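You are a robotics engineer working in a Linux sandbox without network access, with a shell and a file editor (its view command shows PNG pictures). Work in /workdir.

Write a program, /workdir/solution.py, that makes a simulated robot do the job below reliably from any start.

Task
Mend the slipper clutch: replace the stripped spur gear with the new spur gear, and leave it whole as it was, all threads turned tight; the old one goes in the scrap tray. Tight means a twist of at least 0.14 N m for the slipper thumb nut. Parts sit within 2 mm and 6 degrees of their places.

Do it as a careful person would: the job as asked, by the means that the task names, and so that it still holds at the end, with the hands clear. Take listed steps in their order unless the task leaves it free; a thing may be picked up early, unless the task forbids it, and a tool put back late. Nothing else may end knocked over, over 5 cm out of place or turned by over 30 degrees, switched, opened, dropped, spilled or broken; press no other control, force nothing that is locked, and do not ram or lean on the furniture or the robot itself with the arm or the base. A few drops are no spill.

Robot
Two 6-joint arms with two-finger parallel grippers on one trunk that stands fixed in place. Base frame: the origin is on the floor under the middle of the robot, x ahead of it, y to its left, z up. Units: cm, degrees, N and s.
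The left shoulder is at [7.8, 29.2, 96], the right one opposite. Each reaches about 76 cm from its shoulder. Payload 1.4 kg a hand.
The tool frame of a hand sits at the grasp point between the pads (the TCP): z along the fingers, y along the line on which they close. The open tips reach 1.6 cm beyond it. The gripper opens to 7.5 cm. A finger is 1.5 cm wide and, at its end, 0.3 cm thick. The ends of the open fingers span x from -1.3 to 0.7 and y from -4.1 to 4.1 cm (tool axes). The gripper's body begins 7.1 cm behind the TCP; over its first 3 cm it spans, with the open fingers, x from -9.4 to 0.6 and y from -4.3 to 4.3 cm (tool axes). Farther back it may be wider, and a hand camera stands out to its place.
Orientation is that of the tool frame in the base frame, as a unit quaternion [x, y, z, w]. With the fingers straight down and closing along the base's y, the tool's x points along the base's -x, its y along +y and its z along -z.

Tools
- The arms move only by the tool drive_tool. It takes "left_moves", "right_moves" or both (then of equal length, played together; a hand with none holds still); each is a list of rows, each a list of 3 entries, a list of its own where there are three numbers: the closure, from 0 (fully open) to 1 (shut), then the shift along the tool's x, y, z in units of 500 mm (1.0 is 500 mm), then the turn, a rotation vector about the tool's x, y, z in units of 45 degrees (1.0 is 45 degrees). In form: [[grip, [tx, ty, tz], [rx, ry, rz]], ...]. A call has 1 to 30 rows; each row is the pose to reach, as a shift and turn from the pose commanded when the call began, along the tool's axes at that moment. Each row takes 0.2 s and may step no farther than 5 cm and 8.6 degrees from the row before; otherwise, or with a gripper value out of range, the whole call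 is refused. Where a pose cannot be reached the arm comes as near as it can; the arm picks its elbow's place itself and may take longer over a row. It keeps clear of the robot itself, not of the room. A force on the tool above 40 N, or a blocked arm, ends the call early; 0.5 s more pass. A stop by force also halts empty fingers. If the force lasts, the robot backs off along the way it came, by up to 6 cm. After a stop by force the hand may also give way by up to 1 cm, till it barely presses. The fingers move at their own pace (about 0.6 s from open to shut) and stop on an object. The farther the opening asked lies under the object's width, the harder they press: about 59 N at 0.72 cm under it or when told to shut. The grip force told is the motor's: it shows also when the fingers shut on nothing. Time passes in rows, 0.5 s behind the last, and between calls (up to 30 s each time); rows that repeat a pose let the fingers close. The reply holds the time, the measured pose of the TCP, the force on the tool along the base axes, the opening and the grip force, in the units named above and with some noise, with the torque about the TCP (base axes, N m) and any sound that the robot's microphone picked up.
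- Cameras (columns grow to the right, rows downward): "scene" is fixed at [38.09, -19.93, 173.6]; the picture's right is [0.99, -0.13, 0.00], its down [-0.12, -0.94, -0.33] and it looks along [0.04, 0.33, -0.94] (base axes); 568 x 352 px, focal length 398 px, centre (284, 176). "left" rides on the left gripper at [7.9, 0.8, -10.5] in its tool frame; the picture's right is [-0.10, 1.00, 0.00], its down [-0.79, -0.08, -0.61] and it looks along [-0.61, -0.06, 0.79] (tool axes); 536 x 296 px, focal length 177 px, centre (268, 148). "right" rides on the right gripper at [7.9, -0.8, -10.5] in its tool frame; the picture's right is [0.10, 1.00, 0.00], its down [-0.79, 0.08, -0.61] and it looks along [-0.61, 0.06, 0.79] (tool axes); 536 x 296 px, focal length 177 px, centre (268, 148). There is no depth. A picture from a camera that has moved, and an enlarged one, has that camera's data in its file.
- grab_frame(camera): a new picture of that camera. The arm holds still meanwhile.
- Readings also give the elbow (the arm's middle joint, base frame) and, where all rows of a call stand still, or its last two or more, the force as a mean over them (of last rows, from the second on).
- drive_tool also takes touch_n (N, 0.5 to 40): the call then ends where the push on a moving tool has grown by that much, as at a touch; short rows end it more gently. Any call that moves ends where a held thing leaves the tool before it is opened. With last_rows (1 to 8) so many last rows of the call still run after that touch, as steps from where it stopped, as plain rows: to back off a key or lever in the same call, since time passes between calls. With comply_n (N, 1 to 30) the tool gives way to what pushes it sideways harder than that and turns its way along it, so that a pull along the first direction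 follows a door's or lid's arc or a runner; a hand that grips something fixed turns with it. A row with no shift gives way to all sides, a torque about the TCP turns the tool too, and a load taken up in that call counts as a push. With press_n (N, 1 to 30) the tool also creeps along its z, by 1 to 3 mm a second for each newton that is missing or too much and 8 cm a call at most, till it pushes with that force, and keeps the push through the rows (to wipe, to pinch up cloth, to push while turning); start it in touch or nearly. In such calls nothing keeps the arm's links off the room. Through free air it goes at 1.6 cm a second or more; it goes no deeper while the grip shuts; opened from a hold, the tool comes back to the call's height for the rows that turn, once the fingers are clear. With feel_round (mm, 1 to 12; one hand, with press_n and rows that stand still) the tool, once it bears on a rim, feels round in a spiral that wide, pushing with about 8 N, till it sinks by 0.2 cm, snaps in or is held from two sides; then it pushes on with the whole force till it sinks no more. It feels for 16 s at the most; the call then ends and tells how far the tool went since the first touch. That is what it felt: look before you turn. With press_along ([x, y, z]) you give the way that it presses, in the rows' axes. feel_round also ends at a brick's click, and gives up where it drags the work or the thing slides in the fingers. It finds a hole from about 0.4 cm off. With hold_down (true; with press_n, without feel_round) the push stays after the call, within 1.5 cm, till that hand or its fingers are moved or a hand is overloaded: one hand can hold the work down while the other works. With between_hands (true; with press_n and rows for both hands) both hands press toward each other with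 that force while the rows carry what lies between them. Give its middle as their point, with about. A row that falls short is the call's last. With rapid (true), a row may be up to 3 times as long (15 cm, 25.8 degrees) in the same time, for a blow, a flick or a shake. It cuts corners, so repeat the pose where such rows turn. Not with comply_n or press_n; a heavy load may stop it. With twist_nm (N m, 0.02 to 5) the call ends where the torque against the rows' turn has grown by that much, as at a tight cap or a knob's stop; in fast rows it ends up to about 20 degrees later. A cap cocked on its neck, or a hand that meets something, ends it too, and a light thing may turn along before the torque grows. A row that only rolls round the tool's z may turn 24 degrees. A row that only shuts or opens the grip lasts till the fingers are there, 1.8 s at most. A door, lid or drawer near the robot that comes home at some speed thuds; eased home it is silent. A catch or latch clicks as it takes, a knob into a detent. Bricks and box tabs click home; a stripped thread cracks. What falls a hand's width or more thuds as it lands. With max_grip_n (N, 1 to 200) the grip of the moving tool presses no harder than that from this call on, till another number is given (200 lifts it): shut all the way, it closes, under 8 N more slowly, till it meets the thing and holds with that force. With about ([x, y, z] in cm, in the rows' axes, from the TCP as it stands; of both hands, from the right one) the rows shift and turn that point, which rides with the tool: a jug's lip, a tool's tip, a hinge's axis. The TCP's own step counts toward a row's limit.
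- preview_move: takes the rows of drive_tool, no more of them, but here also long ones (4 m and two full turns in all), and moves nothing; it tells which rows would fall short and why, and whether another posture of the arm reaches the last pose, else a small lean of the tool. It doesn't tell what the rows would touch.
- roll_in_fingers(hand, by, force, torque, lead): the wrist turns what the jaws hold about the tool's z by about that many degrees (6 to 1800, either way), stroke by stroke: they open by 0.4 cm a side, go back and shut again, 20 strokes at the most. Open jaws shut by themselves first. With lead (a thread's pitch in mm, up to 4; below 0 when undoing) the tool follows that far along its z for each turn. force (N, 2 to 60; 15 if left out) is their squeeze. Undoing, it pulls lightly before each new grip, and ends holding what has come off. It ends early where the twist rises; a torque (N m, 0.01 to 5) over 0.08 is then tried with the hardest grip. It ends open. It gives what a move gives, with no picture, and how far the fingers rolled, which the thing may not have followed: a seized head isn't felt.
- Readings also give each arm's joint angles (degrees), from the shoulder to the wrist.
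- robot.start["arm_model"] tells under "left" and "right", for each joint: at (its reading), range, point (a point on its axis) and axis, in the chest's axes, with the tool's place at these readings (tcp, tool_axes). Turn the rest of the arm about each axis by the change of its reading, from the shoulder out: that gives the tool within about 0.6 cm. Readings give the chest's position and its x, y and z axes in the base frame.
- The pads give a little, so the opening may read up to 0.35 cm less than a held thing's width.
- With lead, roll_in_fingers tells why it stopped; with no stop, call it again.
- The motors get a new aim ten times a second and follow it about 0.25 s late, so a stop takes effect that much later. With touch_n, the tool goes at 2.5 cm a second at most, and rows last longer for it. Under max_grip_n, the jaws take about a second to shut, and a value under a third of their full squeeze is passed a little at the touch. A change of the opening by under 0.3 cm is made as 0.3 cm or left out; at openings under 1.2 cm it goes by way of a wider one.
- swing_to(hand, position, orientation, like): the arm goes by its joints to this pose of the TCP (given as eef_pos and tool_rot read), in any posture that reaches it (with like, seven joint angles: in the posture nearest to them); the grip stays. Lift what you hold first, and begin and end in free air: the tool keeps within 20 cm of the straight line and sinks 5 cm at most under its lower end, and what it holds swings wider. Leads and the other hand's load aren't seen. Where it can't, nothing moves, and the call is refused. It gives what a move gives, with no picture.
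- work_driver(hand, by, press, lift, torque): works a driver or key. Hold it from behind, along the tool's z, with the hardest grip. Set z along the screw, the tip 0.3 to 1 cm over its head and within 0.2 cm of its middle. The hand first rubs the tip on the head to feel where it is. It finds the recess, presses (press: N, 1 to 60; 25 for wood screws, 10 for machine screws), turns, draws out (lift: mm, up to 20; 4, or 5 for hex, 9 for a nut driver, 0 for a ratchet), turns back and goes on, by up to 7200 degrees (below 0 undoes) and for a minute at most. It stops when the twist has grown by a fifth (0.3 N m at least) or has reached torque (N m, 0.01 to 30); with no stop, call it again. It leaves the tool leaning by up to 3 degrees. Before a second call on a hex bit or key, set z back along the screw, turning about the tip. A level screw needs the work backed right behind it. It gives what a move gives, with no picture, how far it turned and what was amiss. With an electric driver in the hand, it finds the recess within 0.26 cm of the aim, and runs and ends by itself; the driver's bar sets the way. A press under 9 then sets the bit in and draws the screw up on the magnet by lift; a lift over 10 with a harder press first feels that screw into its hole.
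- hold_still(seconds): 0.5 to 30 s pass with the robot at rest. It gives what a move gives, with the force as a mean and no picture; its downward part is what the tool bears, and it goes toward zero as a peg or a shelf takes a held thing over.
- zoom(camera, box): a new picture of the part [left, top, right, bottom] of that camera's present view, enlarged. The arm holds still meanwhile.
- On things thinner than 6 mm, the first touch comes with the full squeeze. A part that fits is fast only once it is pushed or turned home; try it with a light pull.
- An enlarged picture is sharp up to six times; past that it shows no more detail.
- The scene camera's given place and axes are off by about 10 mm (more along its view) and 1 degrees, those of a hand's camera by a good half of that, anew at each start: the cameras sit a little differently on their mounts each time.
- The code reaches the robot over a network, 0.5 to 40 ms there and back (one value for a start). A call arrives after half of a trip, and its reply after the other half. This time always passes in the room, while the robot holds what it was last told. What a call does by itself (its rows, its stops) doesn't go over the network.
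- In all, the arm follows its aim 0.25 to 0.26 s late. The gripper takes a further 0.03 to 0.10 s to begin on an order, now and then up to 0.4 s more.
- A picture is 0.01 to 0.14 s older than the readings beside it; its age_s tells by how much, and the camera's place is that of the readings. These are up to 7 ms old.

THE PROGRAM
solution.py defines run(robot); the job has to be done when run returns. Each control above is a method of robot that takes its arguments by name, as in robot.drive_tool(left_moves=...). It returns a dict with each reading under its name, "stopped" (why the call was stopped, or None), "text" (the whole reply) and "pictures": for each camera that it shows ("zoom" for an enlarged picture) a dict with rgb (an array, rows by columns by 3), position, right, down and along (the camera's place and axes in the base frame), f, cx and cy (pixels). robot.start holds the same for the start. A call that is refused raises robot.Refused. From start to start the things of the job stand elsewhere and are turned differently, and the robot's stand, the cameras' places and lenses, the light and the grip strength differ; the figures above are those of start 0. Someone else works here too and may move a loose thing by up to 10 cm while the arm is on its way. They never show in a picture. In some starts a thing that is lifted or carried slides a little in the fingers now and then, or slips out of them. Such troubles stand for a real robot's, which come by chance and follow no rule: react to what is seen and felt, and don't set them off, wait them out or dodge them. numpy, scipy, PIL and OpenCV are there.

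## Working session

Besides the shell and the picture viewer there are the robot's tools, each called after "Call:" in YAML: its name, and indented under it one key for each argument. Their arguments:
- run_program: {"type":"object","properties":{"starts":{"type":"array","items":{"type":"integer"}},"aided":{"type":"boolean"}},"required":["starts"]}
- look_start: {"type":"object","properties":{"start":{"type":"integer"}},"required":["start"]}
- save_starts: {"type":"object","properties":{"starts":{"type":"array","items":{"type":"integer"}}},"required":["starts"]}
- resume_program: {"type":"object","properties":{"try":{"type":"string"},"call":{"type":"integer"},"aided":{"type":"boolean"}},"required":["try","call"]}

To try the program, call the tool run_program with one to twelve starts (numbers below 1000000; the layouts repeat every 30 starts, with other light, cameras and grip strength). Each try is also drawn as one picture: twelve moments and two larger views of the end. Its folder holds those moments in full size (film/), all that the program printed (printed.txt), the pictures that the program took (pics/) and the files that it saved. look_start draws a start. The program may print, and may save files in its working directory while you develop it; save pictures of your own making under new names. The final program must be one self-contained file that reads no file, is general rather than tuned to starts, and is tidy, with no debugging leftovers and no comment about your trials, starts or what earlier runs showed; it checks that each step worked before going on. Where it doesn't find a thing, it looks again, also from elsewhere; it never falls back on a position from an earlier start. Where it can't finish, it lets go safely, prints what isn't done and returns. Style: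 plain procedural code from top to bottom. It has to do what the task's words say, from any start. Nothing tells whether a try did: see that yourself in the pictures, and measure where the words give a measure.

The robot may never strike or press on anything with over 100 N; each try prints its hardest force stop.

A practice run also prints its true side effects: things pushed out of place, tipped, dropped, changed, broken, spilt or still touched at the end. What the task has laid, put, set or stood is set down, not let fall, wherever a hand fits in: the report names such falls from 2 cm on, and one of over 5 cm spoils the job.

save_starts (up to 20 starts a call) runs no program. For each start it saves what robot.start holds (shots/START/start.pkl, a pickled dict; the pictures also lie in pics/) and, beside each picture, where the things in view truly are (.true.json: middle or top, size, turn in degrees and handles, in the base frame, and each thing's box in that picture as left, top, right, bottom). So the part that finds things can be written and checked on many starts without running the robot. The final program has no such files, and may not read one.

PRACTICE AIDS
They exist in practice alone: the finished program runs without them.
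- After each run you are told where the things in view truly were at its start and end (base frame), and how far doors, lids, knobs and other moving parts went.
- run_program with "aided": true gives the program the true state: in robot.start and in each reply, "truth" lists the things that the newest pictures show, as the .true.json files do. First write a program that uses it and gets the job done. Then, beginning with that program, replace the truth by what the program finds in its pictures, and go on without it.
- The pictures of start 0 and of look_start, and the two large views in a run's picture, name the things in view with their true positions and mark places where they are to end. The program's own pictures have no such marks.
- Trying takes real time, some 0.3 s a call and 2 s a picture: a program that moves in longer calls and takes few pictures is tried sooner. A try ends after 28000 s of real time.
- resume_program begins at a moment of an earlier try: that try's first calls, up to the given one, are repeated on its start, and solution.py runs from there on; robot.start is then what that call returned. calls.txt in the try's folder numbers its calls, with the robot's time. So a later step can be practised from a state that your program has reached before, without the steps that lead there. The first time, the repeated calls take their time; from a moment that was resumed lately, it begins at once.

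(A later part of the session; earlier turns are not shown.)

```bash
cd /workdir && cat src/c_vision.py src/d_look.py src/e_parts.py
```

```text
# ---------------------------------------------------------------- pictures

def make_view(picture):
    """A picture with its lens data and the camera pose that the motors claim."""
    axes = np.array([picture["right"], picture["down"], picture["along"]], float).T
    u, _, vt = np.linalg.svd(axes)
    rgb = np.asarray(picture["rgb"])[..., :3]
    return {"rgb": rgb, "f": picture["f"], "centre": np.array([picture["cx"], picture["cy"]], float),
            "claimed": frame(picture["position"], u @ vt),
            "soft": cv2.GaussianBlur(16 * np.sqrt(rgb.astype(np.float32) + 6), (0, 0), 0.8)}


def project(view, points, camera=None):
    local = carry(inv(view["pose"] if camera is None else camera), points)
    return view["centre"] + view["f"] * local[..., :2] / np.maximum(local[..., 2:], 0.1)


def on_level(view, pixels, height):
    """Where the rays through these pixels meet the level plane at this height."""
    flat = (np.asarray(pixels, float) - view["centre"]) / view["f"]
    rays = np.concatenate([flat, np.ones_like(flat[..., :1])], -1) @ view["pose"][:3, :3].T
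    eye = view["pose"][:3, 3]
    return eye + rays * (height - eye[2]) / np.minimum(rays[..., 2:], -1e-3)


def sample(image, pixels):
    """Image values at a two-dimensional array of pixel places."""
    grid = (pixels - 0.5).astype(np.float32)
    return cv2.remap(image, grid[..., 0], grid[..., 1], cv2.INTER_LINEAR, borderMode=cv2.BORDER_REPLICATE)


def in_picture(view, pixels, margin=2):
    rows, columns = view["rgb"].shape[:2]
    return np.all((pixels > margin) & (pixels < np.array([columns, rows]) - margin), -1)


def colour_mask(view, name):
    """The pixels of one colour. "bluish" is the mat with its bright lines, "mat" its ground alone."""
    smooth = cv2.GaussianBlur(view["rgb"].astype(np.float32), (0, 0), 1.0) + 1
    r, g, b = smooth[..., 0], smooth[..., 1], smooth[..., 2]
    bluish = (b > 1.08 * r) & (g > 1.04 * r) & (r > 0.36 * b) & (g > 0.6 * b) & (b > 0.93 * g) & (b > 35)
    mat = bluish & (b > 1.22 * r) & (g > 1.14 * r) & (b > 60)
    level = np.percentile(g[mat], 70) if mat.sum() > 500 else 180.0
    low, high = smooth.min(-1), smooth.max(-1)
    return {"bluish": bluish, "mat": mat & (g > 0.5 * level),
            "nut": (r < 0.42 * b) & (g < 0.68 * b) & (b > 40),
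            "plate": (b < 0.42 * r) & (g > 0.55 * r) & (g < 1.02 * r) & (r > 45),
            "spring": (g > 1.35 * r) & (g > 1.15 * b) & (g > 25),
            "tray": (g < 0.52 * r) & (b < 0.58 * r) & (r > 50),
            "new gear": (low > 0.8 * high) & (low > min(0.95 * level, 205)) & (r > 0.88 * b),
            "old gear": (low > 0.62 * high) & (high < 0.8 * level) & ~mat}[name]


# ---------------------------------------------------------------- camera pose from the mat's grid

def grid_line_points(view):
    """Rays to the middles of the bright lines on the mat, their directions and their strengths."""
    rgb = view["rgb"]
    light = np.log(rgb[..., 0].astype(np.float32) * 0.6 + rgb[..., 1].astype(np.float32) * 0.4 + 8)
    gx, gy, xx, xy, yy = [ndimage.gaussian_filter(light, 1.2, order=order)
                          for order in ((0, 1), (1, 0), (0, 2), (1, 1), (2, 0))]
    root = np.sqrt((xx - yy) ** 2 / 4 + xy ** 2)
    across, along = (xx + yy) / 2 - root, (xx + yy) / 2 + root
    angle = 0.5 * np.arctan2(2 * xy, xx - yy) + np.pi / 2
    shift = -(gx * np.cos(angle) + gy * np.sin(angle)) / np.minimum(across, -1e-6)
    du, dv = shift * np.cos(angle), shift * np.sin(angle)
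    good = (across < -0.003) & (np.abs(along) < -0.45 * across) & (np.abs(du) < 0.55) & (np.abs(dv) < 0.55)
    good &= ndimage.binary_erosion(colour_mask(view, "bluish"), iterations=3)
    weight = np.maximum(-across, 0) ** 2
    angle = 0.5 * np.arctan2(ndimage.gaussian_filter(weight * np.sin(2 * angle), 1.5),
                             ndimage.gaussian_filter(weight * np.cos(2 * angle), 1.5))[good]
    v, u = np.nonzero(good)
    flat = (np.c_[u + 0.5 + du[good], v + 0.5 + dv[good]] - view["centre"]) / view["f"]
    return np.c_[flat, np.ones(len(u))], np.c_[-np.sin(angle), np.cos(angle), np.zeros(len(u))], -across[good]


def line_bearings(rays, directions, rotation):
    normals = np.cross(rays, directions) @ rotation.T
    return np.arctan2(normals[:, 0], -normals[:, 1])


def square_up(rays, directions, rotation):
    """Turn the camera until the lines run along the mat's axes."""
    for spread in np.radians([8, 8, 5, 5, 3, 3, 2, 2, 2]):
        angles = line_bearings(rays, directions, rotation)
        error = wrap(angles, np.pi / 2)
        slope = np.array([wrap(line_bearings(rays, directions, turn(1e-4 * axis) @ rotation) - angles, np.pi) / 1e-4
                          for axis in np.eye(3)]).T
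        weight = 1 / (1 + (error / spread) ** 2) ** 2 / (1 + 0.3 * np.sum(slope ** 2, 1))
        normal = slope.T @ (slope * weight[:, None]) + 1e-3 * np.eye(3)
        rotation = turn(-np.linalg.solve(normal, slope.T @ (weight * error))) @ rotation
    return rotation


def grid_pose(view, guess, height_doubt=1.5):
    """Camera pose in the mat frame from the 1 cm and 5 cm lines, or None if too few are seen."""
    rays, directions, strength = grid_line_points(view)
    steep = (unit(rays) @ guess[:3, :3].T)[:, 2] < -0.33
    if steep.sum() < 300:
        return None
    rays, directions, strength = rays[steep], directions[steep], strength[steep]
    rotation = square_up(rays, directions, guess[:3, :3])
    angles = line_bearings(rays, directions, rotation)
    straight = np.abs(wrap(angles, np.pi / 2)) < np.radians(7)
    rays, strength = rays[straight], strength[straight]
    family = (np.abs(wrap(angles[straight], np.pi)) < np.pi / 4).astype(int)
    if min(family.sum(), (1 - family).sum()) < 100:
        return None
    each = np.arange(len(rays))
    world = rays @ rotation.T
    spots = world[:, :2] / -world[:, 2:]
    spread = np.sum((spots - np.median(spots, 0)) ** 2, 1)
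    weight = np.exp(-spread * guess[2, 3] ** 2 / 98)
    heights = guess[2, 3] + np.arange(-height_doubt, height_doubt, 0.03)
    waves = [np.exp(2j * np.pi * np.outer(heights, spots[family == k, k])) @ weight[family == k] for k in (0, 1)]
    best = np.argmax(np.abs(waves[0]) + np.abs(waves[1]))
    place = np.r_[[-np.angle(wave[best]) / (2 * np.pi) for wave in waves], heights[best]]
    for width, span in ((0.15, 7), (0.12, 10), (0.08, 15), (0.05, 30), (0.03, 50), (0.03, 50), (0.02, 50), (0.02, 50)):
        world = rays @ rotation.T
        spots = world[:, :2] / -world[:, 2:]
        cross = spots[each, family]
        error = wrap(place[family] + place[2] * cross, 1.0)
        slope = np.zeros((len(rays), 6))
        slope[each, family] = 1
        slope[:, 2] = cross
        for k in range(3):
            moved = np.cross(np.eye(3)[k], world)
            slope[:, 3 + k] = place[2] * (moved[each, family] + cross * moved[:, 2]) / -world[:, 2]
        weight = np.exp(-spread * place[2] ** 2 / (2 * span ** 2)) / (1 + (error / width) ** 2) ** 2
        weight /= 1 + np.sum(spots ** 2, 1)
        normal = slope.T @ (slope * weight[:, None]) + 1e-6 * np.eye(6)
        step = -np.linalg.solve(normal, slope.T @ (weight * error))
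        place, rotation = place + step[:3], turn(step[3:]) @ rotation
    fits = np.abs(error) < 0.08
    if fits.mean() < 0.65 or 0.03 * np.sqrt(np.diag(inv(normal))[:3].max()) > 0.06:
        return None
    number = np.round(place[family] + place[2] * cross).astype(int) % 5
    for k in (0, 1):
        bold = np.array([strength[fits & (family == k) & (number == j)].sum()
                         / (np.sum(fits & (family == k) & (number == j)) + 20) for j in range(5)])
        clear = np.sort(bold)[-1] > 1.4 * np.sort(bold)[-2]
        place[k] = guess[k, 3] + wrap(place[k] - np.argmax(bold) - guess[k, 3], 5 if clear else 1)
    return frame(place, rotation)


# ---------------------------------------------------------------- fitting outlines to edges

def outline_pixels(view, outline, camera=None):
    """Pixels and unit normals of an outline given as points and tangents."""
    points, tangents = outline
    pixels = project(view, points, camera)
    along = unit(project(view, points + 0.01 * tangents, camera) - pixels)
    return pixels, np.c_[-along[:, 1], along[:, 0]]


def edge_offsets(view, pixels, normals, reach):
    """For each pixel, how far along its normal the nearest strong edge lies, and its strength."""
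    steps = np.arange(-reach - 1, reach + 1.01, 0.5)
    strip = sample(view["soft"], pixels[:, None] + steps[None, :, None] * normals[:, None])
    slope = np.linalg.norm(strip[:, 2:] - strip[:, :-2], axis=2) / np.sqrt(3)
    steps = steps[1:-1]
    peaks = (slope[:, 1:-1] >= slope[:, :-2]) & (slope[:, 1:-1] >= slope[:, 2:])
    liking = peaks * np.sqrt(slope[:, 1:-1]) * np.exp(-0.5 * (steps[1:-1] / reach) ** 2)
    best, each = np.argmax(liking, 1) + 1, np.arange(len(pixels))
    before, top, after = slope[each, best - 1], slope[each, best], slope[each, best + 1]
    fine = np.clip(0.5 * (before - after) / np.minimum(before - 2 * top + after, -1e-6), -0.5, 0.5)
    return steps[best] + 0.5 * fine, top * peaks.any(1) * in_picture(view, pixels)


def edge_map(view, pixels, normals, reach):
    """How well an outline lies on edges, for every shift of up to reach pixels."""
    pad = reach + 1
    gx, gy = [np.pad(cv2.Sobel(view["soft"], cv2.CV_32F, *order) / 8, ((pad, pad), (pad, pad), (0, 0)))
              for order in ((1, 0), (0, 1))]
    xx, xy, yy = (gx * gx).mean(2), (gx * gy).mean(2), (gy * gy).mean(2)
    score = np.zeros((2 * reach + 1, 2 * reach + 1), np.float32)
    seen = in_picture(view, pixels, 0)
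    for (u, v), (a, b) in zip(pixels[seen].astype(int), normals[seen]):
        cut = np.s_[v + 1:v + 2 * reach + 2, u + 1:u + 2 * reach + 2]
        across = a * a * xx[cut] + 2 * a * b * xy[cut] + b * b * yy[cut]
        total = xx[cut] + yy[cut]
        score += (across / (total + 1e-3)) ** 4 * total / (total + 12)
    return score / len(pixels)


def best_shift(score):
    score = cv2.GaussianBlur(score, (0, 0), 1.0)
    v, u = np.unravel_index(np.argmax(score), score.shape)
    return np.array([u, v], float) - len(score) // 2, float(score[v, u])


def fit_outline(views, draw, start, doubt, reaches=(5, 3, 2, 2, 1.5), centre=None):
    """Adjust numbers until draw(view, numbers), pixels and normals, lies on edges in all views.

    Returns the numbers and the share of the outline that found its edge.
    """
    numbers, doubt = np.array(start, float), np.asarray(doubt, float)
    centre = numbers.copy() if centre is None else centre
    for reach in reaches:
        slopes, offsets, strengths = [], [], []
        for view in views:
            pixels, normals = draw(view, numbers)
            offset, strength = edge_offsets(view, pixels, normals, reach)
            slopes.append(np.array([np.sum((draw(view, numbers + 1e-4 * axis)[0] - pixels) * normals, 1) / 1e-4
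                                    for axis in np.eye(len(numbers))]).T)
            offsets.append(offset)
            strengths.append(strength)
        slope, offset, strength = np.vstack(slopes), np.concatenate(offsets), np.concatenate(strengths)
        step = np.zeros(len(numbers))
        for width in (reach, reach / 2, reach / 3):
            weight = strength ** 2 / (strength ** 2 + 36) / (1 + ((offset - slope @ step) / width) ** 2) ** 2
            step = np.linalg.solve(slope.T @ (slope * weight[:, None]) + np.diag(doubt ** -2.0),
                                   slope.T @ (weight * offset) + (centre - numbers) / doubt ** 2)
        numbers += step
    return numbers, float(np.mean((strength > 3) & (np.abs(offset - slope @ step) < 0.9)))



# ---------------------------------------------------------------- looking with a hand's camera

UPPER_MIDDLE = np.array([268, 74])


def line_outline(start, end, count):
    return np.linspace(start, end, count), np.tile(unit(np.subtract(end, start)), (count, 1))


def ring_outline(radius, height, count=48):
    angles = np.arange(count) * 2 * np.pi / count
    ring = np.c_[np.cos(angles), np.sin(angles), np.zeros(count)]
    return radius * ring + [0, 0, height], np.c_[-ring[:, 1], ring[:, 0], ring[:, 2]]


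def joined(outlines):
    return [np.vstack([outline[k] for outline in outlines]) for k in (0, 1)]


def finger_outline(side, opening):
    """Edges of one finger's end in the tool frame."""
    y = 0.5165 * opening
    parts = [line_outline([0.62, y + 0.192, 1.4], [0.62, y + 0.451, -0.04], 24),
             line_outline([0.6, y + 0.07, 1.57], [0.6, y + 0.15, 1.57], 6)]
    if opening > 1:
        parts.append(line_outline([0.35, y - 0.09, 1.6], [-0.35, y - 0.09, 1.6], 10))
    return [part * [1, side, 1] for part in joined(parts)]


def enlarged(arm, middle, times):
    """An enlarged picture about a pixel of the hand's camera."""
    size = np.array(arm["lens"]["rgb"].shape[1::-1])
    corner = np.round(np.clip(middle - size / times / 2, 0, size - size / times))
    box = np.r_[corner, corner + np.floor(size / times)].astype(int).tolist()
    return make_view(call("zoom", camera=arm["side"], box=box)["pictures"]["zoom"])


def pixel_of(arm, point):
    """Where the hand's camera now sees a point of the tool frame."""
    return project(arm["lens"], point, arm["eye"])


def calibrate_eye(arm):
    """Find the camera's true seat on the hand from the open and the shut fingertips."""
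    views = []
    for opening in (0, FULL_OPENING):
        set_fingers(arm, opening)
        views.append(dict(enlarged(arm, pixel_of(arm, [0, 0, 1.0]), 3.35), opening=opening))
    eye, step = arm["eye"], np.zeros(6)
    doubt = np.r_[[1.0] * 3, [0.012] * 3]
    tips = np.array([[0.6, -4, 1.57], [0.6, 4, 1.57]])
    seen = [project(views[1], tip, eye)
            + best_shift(edge_map(views[1], *outline_pixels(views[1], finger_outline(side, FULL_OPENING), eye), 70))[0]
            for side, tip in zip((-1, 1), tips)]
    step = least_squares(lambda x: np.r_[np.ravel(project(views[1], tips, nudged(eye, x)) - seen), x / doubt], step).x

    def draw(view, numbers):
        return outline_pixels(view, joined([finger_outline(side, view["opening"]) for side in (-1, 1)]),
                              nudged(eye, numbers))

    step, share = fit_outline(views, draw, step, doubt, (8, 8, 5, 5, 3, 3, 2, 2), np.zeros(6))
    say("eye", arm["side"], step, share)  #D
    if share > 0.6:
        arm.update(eye=nudged(eye, step), calibrated=True)


def height_doubt(arm):
    terms = offset_terms(*forward(arm, read_angles(arm)))
    return float(np.clip(3 * np.sqrt(terms[2] @ arm["spread"] @ terms[2]), 0.5, 3))


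def locate(arm):
    """Take a picture of the mat and learn from its grid where the hand truly is. Tells whether it did."""
    pose = grid_pose(enlarged(arm, UPPER_MIDDLE, 2), true_pose(arm) @ arm["eye"], height_doubt(arm))
    say("locate", arm["side"], None if pose is None else gap(pose @ inv(arm["eye"]), true_pose(arm)) * [1, 1, 1, 57, 57, 57])  #D
    if pose is not None:
        learn_offsets(arm, pose @ inv(arm["eye"]))
        job.setdefault("looks", []).append((arm["side"], read_angles(arm), pose @ inv(arm["eye"]), len(job.get("moves", []))))  #D
    return pose is not None


def close_view(arm, point, times):
    """An enlarged picture of a point of the mat frame."""
    tool = true_pose(arm)
    view = enlarged(arm, pixel_of(arm, carry(inv(tool), point)), times)
    view.update(pose=tool @ arm["eye"], tool=tool, opening=finger_gap(arm))
    job.setdefault("views", {})[len(LOG) - 1] = {k: view[k] for k in ("pose", "tool", "opening")}  #D
    return view

# ---------------------------------------------------------------- the parts and their outlines
# A part's frame has its origin in the middle of its foot. Solids are (radius, bottom, top).

SOLIDS = {"nut": [(1.02, 0, 1.1)], "spring": [(0.55, 0, 1.3)], "plate": [(1.69, 0, 0.33), (0.89, 0.33, 1.14)],
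          "old gear": [(2.59, 0, 0.81)], "new gear": [(2.59, 0, 0.81)],
          "shaft": [(1.7, 6.4, 6.5), (0.295, 6.5, 10.64), (0.225, 10.64, 10.71)]}
BORES = {"nut": 0.32, "plate": 0.35, "old gear": 0.315, "new gear": 0.315}
SPINS = {"spring": np.arange(0, 360, 30), "old gear": np.arange(0, 6.6, 1.67), "new gear": np.arange(0, 6.6, 1.67)}
TEETH, TOOTH_TIP = 54, 2.8
WIDTHS = {"nut": 2.0, "spring": 1.04, "plate": 1.72, "old gear": 5.2, "new gear": 5.2}
SEATS = {"old gear": 6.5, "new gear": 6.5, "plate": 7.3, "spring": 8.45, "nut": 9.75}
LOOSE_NUT_SEAT = 10.37


def solid_outline(radius, bottom, top, eye, toothed=False):
    if toothed:
        tips, roots = ring_outline(TOOTH_TIP, top, TEETH), ring_outline(radius, top, TEETH)
        flanks = [[part @ yaw_matrix(side * 80 / TEETH) for part in
                   (ring_outline((radius + TOOTH_TIP) / 2, top, TEETH)[0],
                    unit(ring_outline(1, 0, TEETH)[0]) @ yaw_matrix(-20 * side))] for side in (-1, 1)]
        return joined([tips, [part @ yaw_matrix(180 / TEETH) for part in roots]] + flanks)
    count = int(24 + 30 * radius)
    edges = [ring_outline(radius, top, count), ring_outline(radius, bottom, count)]
    for side in (-1, 1):
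        edge = yaw_matrix(bearing(eye) + side * np.degrees(np.arccos(min(1, radius / norm(eye[:2])))))[:, 0] * radius
        edges.append(line_outline(edge + [0, 0, bottom], edge + [0, 0, top], int(10 * (top - bottom)) + 1))
    return joined(edges)


def coil_outline(eye):
    radius, wire = 0.455, 0.087
    turns = np.linspace(0, 4, 120)
    line = np.c_[radius * np.cos(2 * np.pi * turns), radius * np.sin(2 * np.pi * turns),
                 np.interp(turns, [0, 1, 3, 4], [0.08, 0.255, 1.045, 1.22])]
    tangents = unit(np.gradient(line, axis=0))
    across = wire * unit(np.cross(tangents, eye - line))
    points, twice = np.vstack([line + across, line - across]), np.vstack([tangents, tangents])
    rays, offsets = unit(eye - points)[:, None], line[None] - points[:, None]
    ahead = np.sum(offsets * rays, 2)
    free = ~np.any((ahead > 2 * wire) & (np.sum(offsets ** 2, 2) - ahead ** 2 < (0.9 * wire) ** 2), 1)
    return points[free], twice[free]


def part_outline(name, eye):
    if name == "spring":
        return coil_outline(eye)
    edges = [solid_outline(*solid, eye, "gear" in name) for solid in SOLIDS[name]]
    if name in BORES:
        edges.append(ring_outline(BORES[name], SOLIDS[name][-1][2], 36))
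    return joined(edges)


def hidden(view, points, things):
    """Which points lie behind the fingers or behind the solids of these (name, pose) things."""
    steps = np.r_[0.05:1:0.05, 1:8:0.12]
    ways = points[:, None] + steps[:, None] * unit(view["pose"][:3, 3] - points)[:, None]
    x, y, z = np.moveaxis(carry(inv(view["tool"]), ways), -1, 0)
    y = np.abs(y) - 0.5165 * view["opening"]
    inside = (z < 1.65) & (x < 0.67) & (x > 0.9 * z - 2.1) & (y > -0.12) & (y < 0.55 - 0.19 * z)
    for name, pose in things:
        local = carry(inv(pose), ways)
        for radius, bottom, top in SOLIDS[name]:
            inside |= ((np.hypot(local[..., 0], local[..., 1]) < radius - 0.02)
                       & (local[..., 2] > bottom + 0.005) & (local[..., 2] < top - 0.005))
    return inside.any(1)


def seen_outline(view, name, pose, others=()):
    """The edges of a part at this pose that the view can see, in the part's frame."""
    points, tangents = part_outline(name, carry(inv(pose), view["pose"][:3, 3]))
    things = list(others) + ([] if name == "spring" else [(name, pose)])
    free = ~hidden(view, carry(pose, points), things) & in_picture(view, project(view, carry(pose, points)), -20)
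    return points[free], tangents[free]


def drawn(view, outline, pose):
    return outline_pixels(view, (carry(pose, outline[0]), outline[1] @ pose[:3, :3].T))


def refine_part(view, name, pose, doubt, others=(), prior=None, reaches=(5, 3, 2, 2)):
    """Fit a part's pose to the edges near it. Returns it, and the share of its outline that was found."""
    outline = seen_outline(view, name, pose, others)
    if len(outline[0]) < 25:
        return pose, 0.0
    centre = np.zeros(6) if prior is None else gap(prior, pose) * [1, 1, 1, 1, 1, 0]
    step, share = fit_outline([view], lambda _, numbers: drawn(view, outline, nudged(pose, numbers)),
                              np.zeros(6), doubt, reaches, centre)
    return nudged(pose, step), share


def search_part(view, name, poses, reach, others=(), level=True):
    """Shift each of these poses across the view to where it fits best; the best come first."""
    found = []
    for pose in poses:
        outline = seen_outline(view, name, pose, others)
        if len(outline[0]) < 25:
            continue
        shift, score = best_shift(edge_map(view, *drawn(view, outline, pose), reach))
        top = carry(pose, [0, 0, SOLIDS[name][-1][2]])
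        if level:
            moved = on_level(view, project(view, top) + shift, top[2]) - top
        else:
            moved = view["pose"][:3, :2] @ shift * carry(inv(view["pose"]), top)[2] / view["f"]
        found.append((score, frame(moved) @ pose))
    return [pose for _, pose in sorted(found, key=lambda each: -each[0])]


def spun(name, pose):
    return [pose @ frame(rotation=yaw_matrix(spin)) for spin in SPINS.get(name, [0])]


def fit_resting(view, name, place, reach=40, others=()):
    """The pose of an upright part that stands at about this place."""
    doubt = [1, 1, 0.003, 0.0005, 0.0005, 0.3 if name in SPINS else 1e-4]
    fits = [refine_part(view, name, pose, doubt, others)
            for pose in search_part(view, name, spun(name, frame(place)), reach, others)[:2]]
    return max(fits, key=lambda fit: fit[1], default=(frame(place), 0.0))
```

```bash
cd /workdir && cat src/f_room.py src/g_find.py
```

```text
# ---------------------------------------------------------------- room to move
# An obstacle is an upright block: x, y, yaw, half length, half width, corner radius, top.

TABLE, TRAY_FLOOR, TRAY_RIM, TRAY_HALF = -1.6, 0.4, 2.4, 5.5
MAT_HALF = np.array([22.0, 13.0])
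SHAFT, SHAFT_TIP = np.array([0.0, 1.0, 0.0]), 10.71
PEGS = [(-16.5, -7), (-16.5, 1), (-16.5, 8.5), (-0.5, -8.5), (7, -8.5)]
FIXTURES = ([(-5.5, 1, 0, 5.6, 3.9, 1.5, 4.5), (1.8, 1, 0, 4.2, 2.7, 1.5, 5.4), (3.5, 1, 0, 0.9, 0.9, 0.9, 7.5)]
            + [(x, y, 0, 0.3, 0.3, 0.3, 0.6) for x, y in PEGS])
CLUTCH = [(0, 1, 0, 2.8, 2.8, 2.8, 7.7), (0, 1, 0, 1.2, 1.2, 1.2, 11.0)]


def block_points(xs, ys, zs):
    return np.stack(np.meshgrid(xs, ys, zs), -1).reshape(-1, 3)


def finger_points(side, opening):
    points = []
    for back in (0, 0.3, 0.7, 1.2, 1.8, 2.6, 3.5, 4.7, 6, 7.3, 8.7):
        thick = np.interp(back, [0, 1.8, 3.5, 8.7], [0.25, 0.55, 1.3, 1.8])
        points.append(block_points(np.linspace(0.6, -0.55 - 0.95 * back, 4 + int(back / 2)),
                                   side * (opening / 2 + np.array([0, thick])), [1.6 - back]))
    return np.vstack(points)


def hand_points(arm, opening):
    """Points of the fingers, and of the gripper's body and camera, in the tool frame."""
    fingers = np.vstack([finger_points(side, width) for side in (-1, 1) for width in np.atleast_1d(opening)])
    body = block_points(np.linspace(-9.4, 0.6, 6), np.linspace(-4.8, 4.8, 6), [-7.1, -10, -13])
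    camera = carry(arm["eye"], block_points([-2.2, 0, 2.2], [-2.2, 0, 2.2], [-2.6, 0.3]))
    return fingers, np.vstack([body, camera, (camera + [0, 0, -12]) / 2])


def part_points(name):
    return np.vstack([ring_outline(radius, height, 16)[0] for radius, *heights in SOLIDS[name] for height in heights])


def block_distance(points, block, hollow=False):
    x, y, yaw, length, width, radius, top = block
    local = np.abs((points - [x, y, 0]) @ yaw_matrix(yaw))[..., :2] - [length - radius, width - radius]
    side = norm(np.maximum(local, 0), axis=-1) + np.minimum(local.max(-1), 0) - radius
    side = np.abs(side + 0.2) - 0.2 if hollow else side
    above = points[..., 2] - top
    return np.where((side > 0) & (above > 0), np.hypot(side, above), np.maximum(side, above))


def tray_block(top):
    return (*job["tray"][:2, 3], bearing(job["tray"][:, 0]), TRAY_HALF, TRAY_HALF, 0.8, top)


def floor_distance(points):
    """Height of points over the table, the mat or the tray's floor."""
    gaps = [points[..., 2] - TABLE, block_distance(points, (0, 0, 0, *MAT_HALF, 0.2, 0))]
    if "tray" in job:
        gaps.append(block_distance(points, tray_block(job["tray"][2, 3] + TRAY_FLOOR)))
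    return np.min(gaps, 0)


def obstacle_distance(points, ignored=()):
    """Distance of points from all that stands on the table; the leaflet leans back behind the mat."""
    blocks = FIXTURES + ([] if "clutch" in ignored else CLUTCH)
    for name, pose in job["lying"].items():
        if name not in ignored:
            body = carry(pose, part_points(name))
            radius = norm(body[:, :2] - body[:, :2].mean(0), axis=1).max()
            blocks = blocks + [(*body[:, :2].mean(0), 0, radius, radius, radius, body[:, 2].max())]
    gaps = [block_distance(points, block) for block in blocks]
    gaps.append(np.maximum(MAT_HALF[1] + 2 + 0.3 * points[..., 2] - points[..., 1], points[..., 2] - 25))
    if "tray" in job:
        gaps.append(block_distance(points, tray_block(job["tray"][2, 3] + TRAY_RIM), hollow=True))
    return np.min(gaps, 0)


def clearance(arm, poses, opening, ignored=(), held=None):
    """Room that the hand, and a (name, pose in the hand) that it holds, have at these poses."""
    fingers, body = hand_points(arm, opening)
    if held:
        fingers = np.vstack([fingers, carry(held[1], part_points(held[0]))])
    fingers, body = [np.array([carry(pose, points) for pose in poses]) for points in (fingers, body)]
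    sunk = floor_distance(fingers).min()
    return min(obstacle_distance(fingers, ignored).min(), obstacle_distance(body, ignored).min() - 0.5,
               floor_distance(body).min() - 0.5, sunk if sunk < -0.25 else np.inf)


def outward(arm, point):
    """Heading from the arm's base to a point."""
    return bearing(point - carry(inv(job["mat"]), arm["points"][0]))


def reaching_angles(arm, pose, room=2.0):
    """Joint angles that reach this pose with some degrees to spare, or None."""
    goal = job["mat"] @ pose
    swing = bearing(goal[:3, 3] - arm["points"][0])
    roll = wrap(bearing(goal[:, 1]) - 90 - swing, 360)
    if abs(roll) > 125:
        return None
    angles, reached = solve_angles(arm, goal, np.radians([-swing, 25, 75, 60, 90, roll]))
    return angles if reached and joint_room(arm, angles) > room and angles[2] > np.radians(14) else None


def reaches(arm, poses):
    return all(reaching_angles(arm, pose) is not None for pose in poses)


def body_allows(arm, poses):
    """Ask the robot whether its own body is in the way of these poses, which the joints reach."""
    origin = inv(forward(arm, arm["aim"])[0])
    steps = [origin @ forward(arm, reaching_angles(arm, pose))[0] for pose in poses]
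    reply = call("preview_move", **{arm["side"] + "_moves": [tool_row(arm, step) for step in steps]})
    say("preview", reply["text"][:200]) if "short" in reply["text"] else None  #D
    return "short" not in reply["text"]


def raised(pose, height):
    return frame([0, 0, height]) @ pose


def travel(arm, goal, ignored=()):
    """Go to a pose by the lowest way that is clear, rising and sinking at its ends."""
    start, ways = true_pose(arm), []
    for height in (0, 4, 7, 10, 13, 15, 18, 22):
        for inward in (0, 3, 7):
            stops = [start]
            for pose in (start, goal):
                lift = max(0, height - pose[2, 3])
                back = yaw_matrix(outward(arm, pose[:3, 3]))[:, 0] * -inward * min(1, lift / 8)
                stops.append(frame(back) @ raised(pose, lift))
            stops.append(goal)
            ways.append([pose for a, b in zip(stops, stops[1:]) if norm(gap(b, a)) > 0.01 for pose in between(a, b, 2.2)]
                        or [goal])
    ends = [clearance(arm, [pose], finger_gap(arm), ignored, arm["holds"]) for pose in (start, goal)]
    best = (-np.inf, None)
    for way in ways:
        room = clearance(arm, way, finger_gap(arm), ignored, arm["holds"])
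        if room > best[0] + 0.05 and joint_path(arm, way):
            best = (room, way)
            if room > min(1.0, min(ends) - 0.05):
                break
    if best[0] < min(0, min(ends) - 0.3):
        raise RuntimeError("no clear way for the %s arm" % arm["side"])
    follow(arm, best[1])


def first_usable(arm, poses, opening, ignored=(), held=None, rooms=(0.9, 0.3, 0.0), rise=3.0):
    """The first of these poses that the hand can come down to with room around it, or None."""
    known = {}
    for room in rooms:
        for number, pose in enumerate(poses):
            way = [raised(pose, rise), raised(pose, rise / 3), pose]
            if number not in known:
                known[number] = clearance(arm, way, opening, ignored, held)
            if known[number] >= room:
                if reaches(arm, way[::2]) and body_allows(arm, way[::2]):
                    return pose
                known[number] = -np.inf
    return None


def approach(arm, goal, rise, tolerance, looking=False):
    """Come down to a pose, again with a trimmed aim while it is missed. Returns the trim."""
    trim = np.zeros(3)
    for attempt in range(3):
        if attempt:
            move(arm, raised(goal, rise), 1.0)
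        move(arm, frame(trim) @ goal, 0.6)
        if looking:
            locate(arm)
        miss = goal[:3, 3] - true_pose(arm)[:3, 3]
        say("approach", attempt, miss)  #D
        if norm(miss[:2]) < tolerance and abs(miss[2]) < 0.2:
            break
        trim = np.clip(trim + 0.7 * miss, -0.7, 0.7)
    return trim

# ---------------------------------------------------------------- finding the things

MAT_HEIGHT = 76.6
LOOKOUTS = [((34, 15, 102), -25, 10), ((30, 2, 102), -50, 12), ((36, 24, 105), -5, 25), ((26, 14, 102), -40, 5),
            ((22, -4, 102), -65, 15)]


def wide_view(arm):
    tool = true_pose(arm)
    view = make_view(call("grab_frame", camera=arm["side"])["pictures"][arm["side"]])
    view.update(pose=tool @ arm["eye"], tool=tool, opening=finger_gap(arm))
    job.setdefault("views", {})[len(LOG) - 1] = {k: view[k] for k in ("pose", "tool", "opening")}  #D
    return view


def free_pixels(view):
    """The part of a view that the hand itself does not cover."""
    cover = np.zeros(view["rgb"].shape[:2], np.uint8)
    body = block_points([-9.4, 0.6], [-6, 6], [-7.1, -9])
    for points in (finger_points(-1, view["opening"]), finger_points(1, view["opening"]), body):
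        pixels = np.clip(project(view, carry(view["tool"], points)), -5000, 5000)
        cv2.fillConvexPoly(cover, cv2.convexHull(pixels.astype(np.int32)), 1)
    return cv2.dilate(cover, np.ones((7, 7), np.uint8)) == 0


def evidence(view, mask, points):
    """1 where a point shows the mask's colour, -1 where it does not, 0 where it is not seen."""
    signs = np.pad(np.where(mask, 1.0, -1.0) * free_pixels(view), 1)
    pixels = np.clip(project(view, points) + 1, 0, np.array(signs.shape[::-1]) - 1).astype(int)
    return signs[pixels[..., 1], pixels[..., 0]]


def best_match(view, cues, places, yaws):
    """The level pose at which (points, mask, weight) cues fit a view best, and how well."""
    scores = np.array([sum(weight * evidence(view, mask, places[:, None] + points @ yaw_matrix(yaw).T).mean(1)
                           for points, mask, weight in cues) for yaw in yaws])
    yaw, place = np.unravel_index(np.argmax(scores), scores.shape)
    return frame(places[place], yaw_matrix(yaws[yaw])), scores.max() / sum(abs(cue[2]) for cue in cues)


def border_points(half, height, count):
    corners = np.c_[np.array([[1, 1], [-1, 1], [-1, -1], [1, -1], [1, 1]]) * half, [height] * 5]
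    return np.vstack([np.linspace(a, b, count + 2)[1:-1] for a, b in zip(corners, corners[1:])])


def find_mat(arm):
    """Set the mat frame from the grid's lines, the mat's border and the transmission on it."""
    job["mat"] = frame([0, 0, MAT_HEIGHT])
    view = enlarged(arm, UPPER_MIDDLE, 2)
    claimed = true_pose(arm) @ arm["eye"]
    rays, directions, _ = grid_line_points(view)
    steep = (unit(rays) @ claimed[:3, :3].T)[:, 2] < -0.5
    if steep.sum() < 300:
        return False
    lines = line_bearings(rays[steep], directions[steep], claimed[:3, :3])
    grid = frame(claimed[:3, 3] * [1, 1, 0], turn([0, 0, np.angle(np.exp(4j * lines).sum()) / 4]))
    camera = grid_pose(view, inv(grid) @ claimed, 3.0)
    if camera is None:
        return False
    view = wide_view(arm)
    view.update(pose=camera, tool=camera @ inv(arm["eye"]))
    mat = colour_mask(view, "mat")
    cues = [(border_points(MAT_HALF - 0.6, 0, 16), mat, 2), (border_points(MAT_HALF + 0.7, 0, 16), mat, -2),
            (border_points([10, 7.5], 0, 6), mat, 1), (block_points([-8, -6, -4], [-0.5, 1, 2.5], [3.2]), mat, -1),
            (ring_outline(2.2, 7.3, 12)[0] + SHAFT, mat, -1),
            (ring_outline(0.7, 10.5, 12)[0] + SHAFT, colour_mask(view, "nut"), 0.5),
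            (ring_outline(1.3, 7.6, 12)[0] + SHAFT, colour_mask(view, "plate"), 0.5)]
    span = np.arange(-45, 46.0)
    board, score = best_match(view, cues, block_points(span, span, [0]), [0, 90, 180, 270])
    say("mat", (job["mat"] @ grid @ board)[:3, 3], bearing((grid @ board)[:, 0]), score)  #D
    if score < 0.42:
        return False
    job["mat"] = job["mat"] @ grid @ board
    learn_offsets(arm, inv(board) @ view["tool"])
    return True


def floor_height(point):
    return 0.0 if np.all(np.abs(point[:2]) < MAT_HALF) else TABLE


def colour_spots(view, name, height):
    """Patches of a thing's colour on the table, as (pixel, place at this height, area in square cm)."""
    mask = colour_mask(view, name) & free_pixels(view)
    _, _, stats, middles = cv2.connectedComponentsWithStats(mask.astype(np.uint8))
    spots = []
    for count, pixel in zip(stats[1:, cv2.CC_STAT_AREA], middles[1:] + 0.5):
        place = on_level(view, pixel, height)
        local = carry(inv(view["pose"]), place)
        if count > 2 and abs(place[0]) < 36 and -28 < place[1] < MAT_HALF[1] + 2:
            spots.append((pixel, place, count * local[2] ** 3 / norm(local) / view["f"] ** 2))
    return spots


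def find_tray(view):
    """Update the tray's pose from its red silhouette in a view; tells whether enough of it was seen."""
    spots = [spot for spot in colour_spots(view, "tray", 1.2) if spot[2] > 25]
    if not spots:
        return False
    free = free_pixels(view)
    red, mat = colour_mask(view, "tray") & free, colour_mask(view, "mat") & free
    votes = red.astype(np.float32) - 1.5 * mat - 0.05 * free
    box = np.vstack([ring_outline(0.6, height, 8)[0] + corner for height in (0, TRAY_RIM)
                     for corner in block_points(*[[0.6 - TRAY_HALF, TRAY_HALF - 0.6]] * 2, [0])])

    def covered(image, numbers):
        pixels = project(view, carry(frame([*numbers[:2], level], yaw_matrix(numbers[2])), box)) - 0.5
        cover = np.zeros(image.shape, np.uint8)
        cv2.fillConvexPoly(cover, cv2.convexHull(np.clip(pixels * 16, -1e5, 1e5).astype(np.int32)), 1, shift=4)
        return cv2.mean(image, cover)[0] * cv2.countNonZero(cover)

    place = max(spots, key=lambda spot: spot[2])[1]
    best, level = np.r_[place[:2], 0], floor_height(place)
    for step, yaws in ((0.8, np.arange(-45, 45, 10)), (0.25, np.arange(-9, 10, 3)), (0.1, np.arange(-2, 3))):
        shifts = np.arange(-3, 4) * step
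        best = max(best + block_points(shifts, shifts, yaws), key=lambda numbers: covered(votes, numbers))
    share = covered(red.astype(np.float32), best) / covered(np.ones_like(votes), best)
    say("tray", best, share)  #D
    if share > 0.55:
        job["tray"] = frame([*best[:2], level], yaw_matrix(best[2]))
    return share > 0.55


def middle_of(name, pose):
    return carry(pose, [0, 0, SOLIDS[name][-1][2] / 2])


def lean_of(pose):
    return np.degrees(np.arccos(np.clip(pose[2, 2], -1, 1)))


def looks_right(view, name, pose, share):
    """Whether a fit lies on edges and covers something other than the mat."""
    body = middle_of(name, pose) + ring_outline(0.6 * SOLIDS[name][-1][0], 0, 12)[0] @ pose[:3, :3].T
    bare = evidence(view, colour_mask(view, "mat"), body).mean()
    coloured = evidence(view, colour_mask(view, name), body).max()
    return share > 0.36 and bare < 0 and (coloured > 0 or share > 0.5)


def resting_guesses(view, name, pixel):
    """Poses in which a part seen at this pixel may rest: upright on a level, or leaning on the mat's edge."""
    half, guesses = SOLIDS[name][-1][2] / 2, []
    for level in [0, TABLE] + ([job["tray"][2, 3] + TRAY_FLOOR] if "tray" in job else []):
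        place = on_level(view, pixel, level + half) - [0, 0, half]
        if np.abs(floor_distance(place + ring_outline(0.5, 0, 4)[0])).min() < 0.05:
            guesses.append(frame(place))
    for axis, side in ((0, -1), (0, 1), (1, -1), (1, 1)) if "gear" in name else ():
        down = side * np.eye(3)[axis]
        for lean in np.radians(np.arange(19, 56, 4)):
            foot = down * (MAT_HALF[axis] - TABLE / np.tan(lean) - 2.65 * np.cos(lean))
            pose = frame(foot + [0, 0, TABLE + 2.65 * np.sin(lean)], turn(np.cross([0, 0, 1], down) * lean))
            shift = on_level(view, pixel, middle_of(name, pose)[2]) - middle_of(name, pose)
            if abs(shift[axis]) < 1.2:
                guesses.append(frame(shift) @ pose)
    return guesses


def fit_loose(view, name, guesses, reach):
    """The pose of a part that lies about as one of these guesses has it, or None."""
    poses = search_part(view, name, [pose for guess in guesses for pose in spun(name, guess)], reach)
    spin, fits = 0.3 if name in SPINS else 1e-4, []
    for pose in poses[:5]:
        if lean_of(pose) < 1:
            fit, share = refine_part(view, name, pose, [1, 1, 0.003, 0.0005, 0.0005, spin])
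            fits.append((share + 0.12, share, fit))
        if "gear" in name:
            fit, share = refine_part(view, name, pose, [1, 1, 0.15, 0.1, 0.1, spin], reaches=(5, 4, 3, 3, 2, 2))
            fits.append((share, share, fit))
    _, share, pose = max(fits, key=lambda fit: fit[0], default=(0, 0, frame()))
    say("loose", name, pose[:3, 3], round(lean_of(pose), 1), round(share, 2), truth(name))  #D
    return pose if looks_right(view, name, pose, share) else None


def part_view(arm, name, point):
    """A picture that is enlarged to show a part at this point with some room around it."""
    distance = norm(point - carry(true_pose(arm), arm["eye"][:3, 3]))
    return close_view(arm, point, np.clip(1.55 * distance / (2 * SOLIDS[name][0][0] + 2.6), 2, 6))


def look_from(arm, target, swing=0):
    """Bring the hand's camera to a place from which it sees this point from afar."""
    heading = outward(arm, target) + swing
    poses = []
    for tilt in (20, 5, 35, -8):
        back = 29 * np.tan(np.radians(tilt + 17)) - 13.1 * np.cos(np.radians(tilt - 53))
        poses.append(hand_pose(target * [1, 1, 0] + yaw_matrix(heading) @ [-back, 0, 20], heading, tilt))
    pose = first_usable(arm, poses, finger_gap(arm), rooms=[1.5], rise=0)
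    if pose is not None:
        travel(arm, pose)
        locate(arm)
    return pose is not None


def spot_part(arm, name, view):
    """Look closer at the likeliest patches of a part's colour in a wide view; note where the part lies."""
    radius, height = SOLIDS[name][0][0], SOLIDS[name][-1][2]
    size = 2.2 * radius ** 2 + radius * height
    spots = [spot for spot in colour_spots(view, name, height / 2) if 0.12 * size < spot[2] < 2.5 * size]
    for _, place, _ in sorted(spots, key=lambda spot: abs(np.log(spot[2] / size)))[:3]:
        close = part_view(arm, name, place)
        pose = fit_loose(close, name, resting_guesses(close, name, project(close, place)), 30)
        if pose is not None:
            job["lying"][name] = pose
            return True
    return False


def search(name):
    """Look for a loose part or the tray with the left hand's camera, from one place after another."""
    arm = take_turn("left")
    set_fingers(arm, arm["opening"] if arm["holds"] else FULL_OPENING)
    job["lying"].pop(name, None)
    for x, y, swing in ((7, -5, 0), (5, 6, 20), (-9, -4, 0), (14, -11, -20), (-9, 7, 0), (-3, -14, -30), (16, 5, 25)):
        if look_from(arm, np.array([x, y, 0.0]), swing):
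            view = wide_view(arm)
            tray_seen = find_tray(view)
            if tray_seen if name == "tray" else spot_part(arm, name, view):
                return
    raise RuntimeError("the %s is nowhere to be seen" % name)


def rest_pose(arm):
    return inv(job["mat"]) @ hand_pose([25, 30 if arm["side"] == "left" else -30, 101], 0, 0)


def take_turn(side):
    """One arm works at a time; the other waits at its own side."""
    if job["working"] != side:
        travel(job[job["working"]], rest_pose(job[job["working"]]))
        job["working"] = side
    arm = job[side]
    for target in ([0, -6, 0], [8, -3, 0], [-8, -3, 0]):
        if not arm["calibrated"] and look_from(arm, np.array(target, float)):
            calibrate_eye(arm)
            forget_offsets(arm)
            locate(arm)
    if not arm["calibrated"]:
        raise RuntimeError("the %s hand's camera cannot make out its fingers" % side)
    return arm


def survey(_):
    """Find the mat, the tray and the new gear."""
    arm = job["left"]
    move(job["right"], rest_pose(job["right"]))
    for place, heading, tilt in LOOKOUTS:
        move(arm, inv(job["mat"]) @ hand_pose(place, heading, tilt))
        if not arm["calibrated"]:
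            calibrate_eye(arm)
        if arm["calibrated"] and find_mat(arm):
            search("new gear")
            if "tray" not in job:
                search("tray")
            return
    raise RuntimeError("the mat with the transmission is nowhere to be seen")
```

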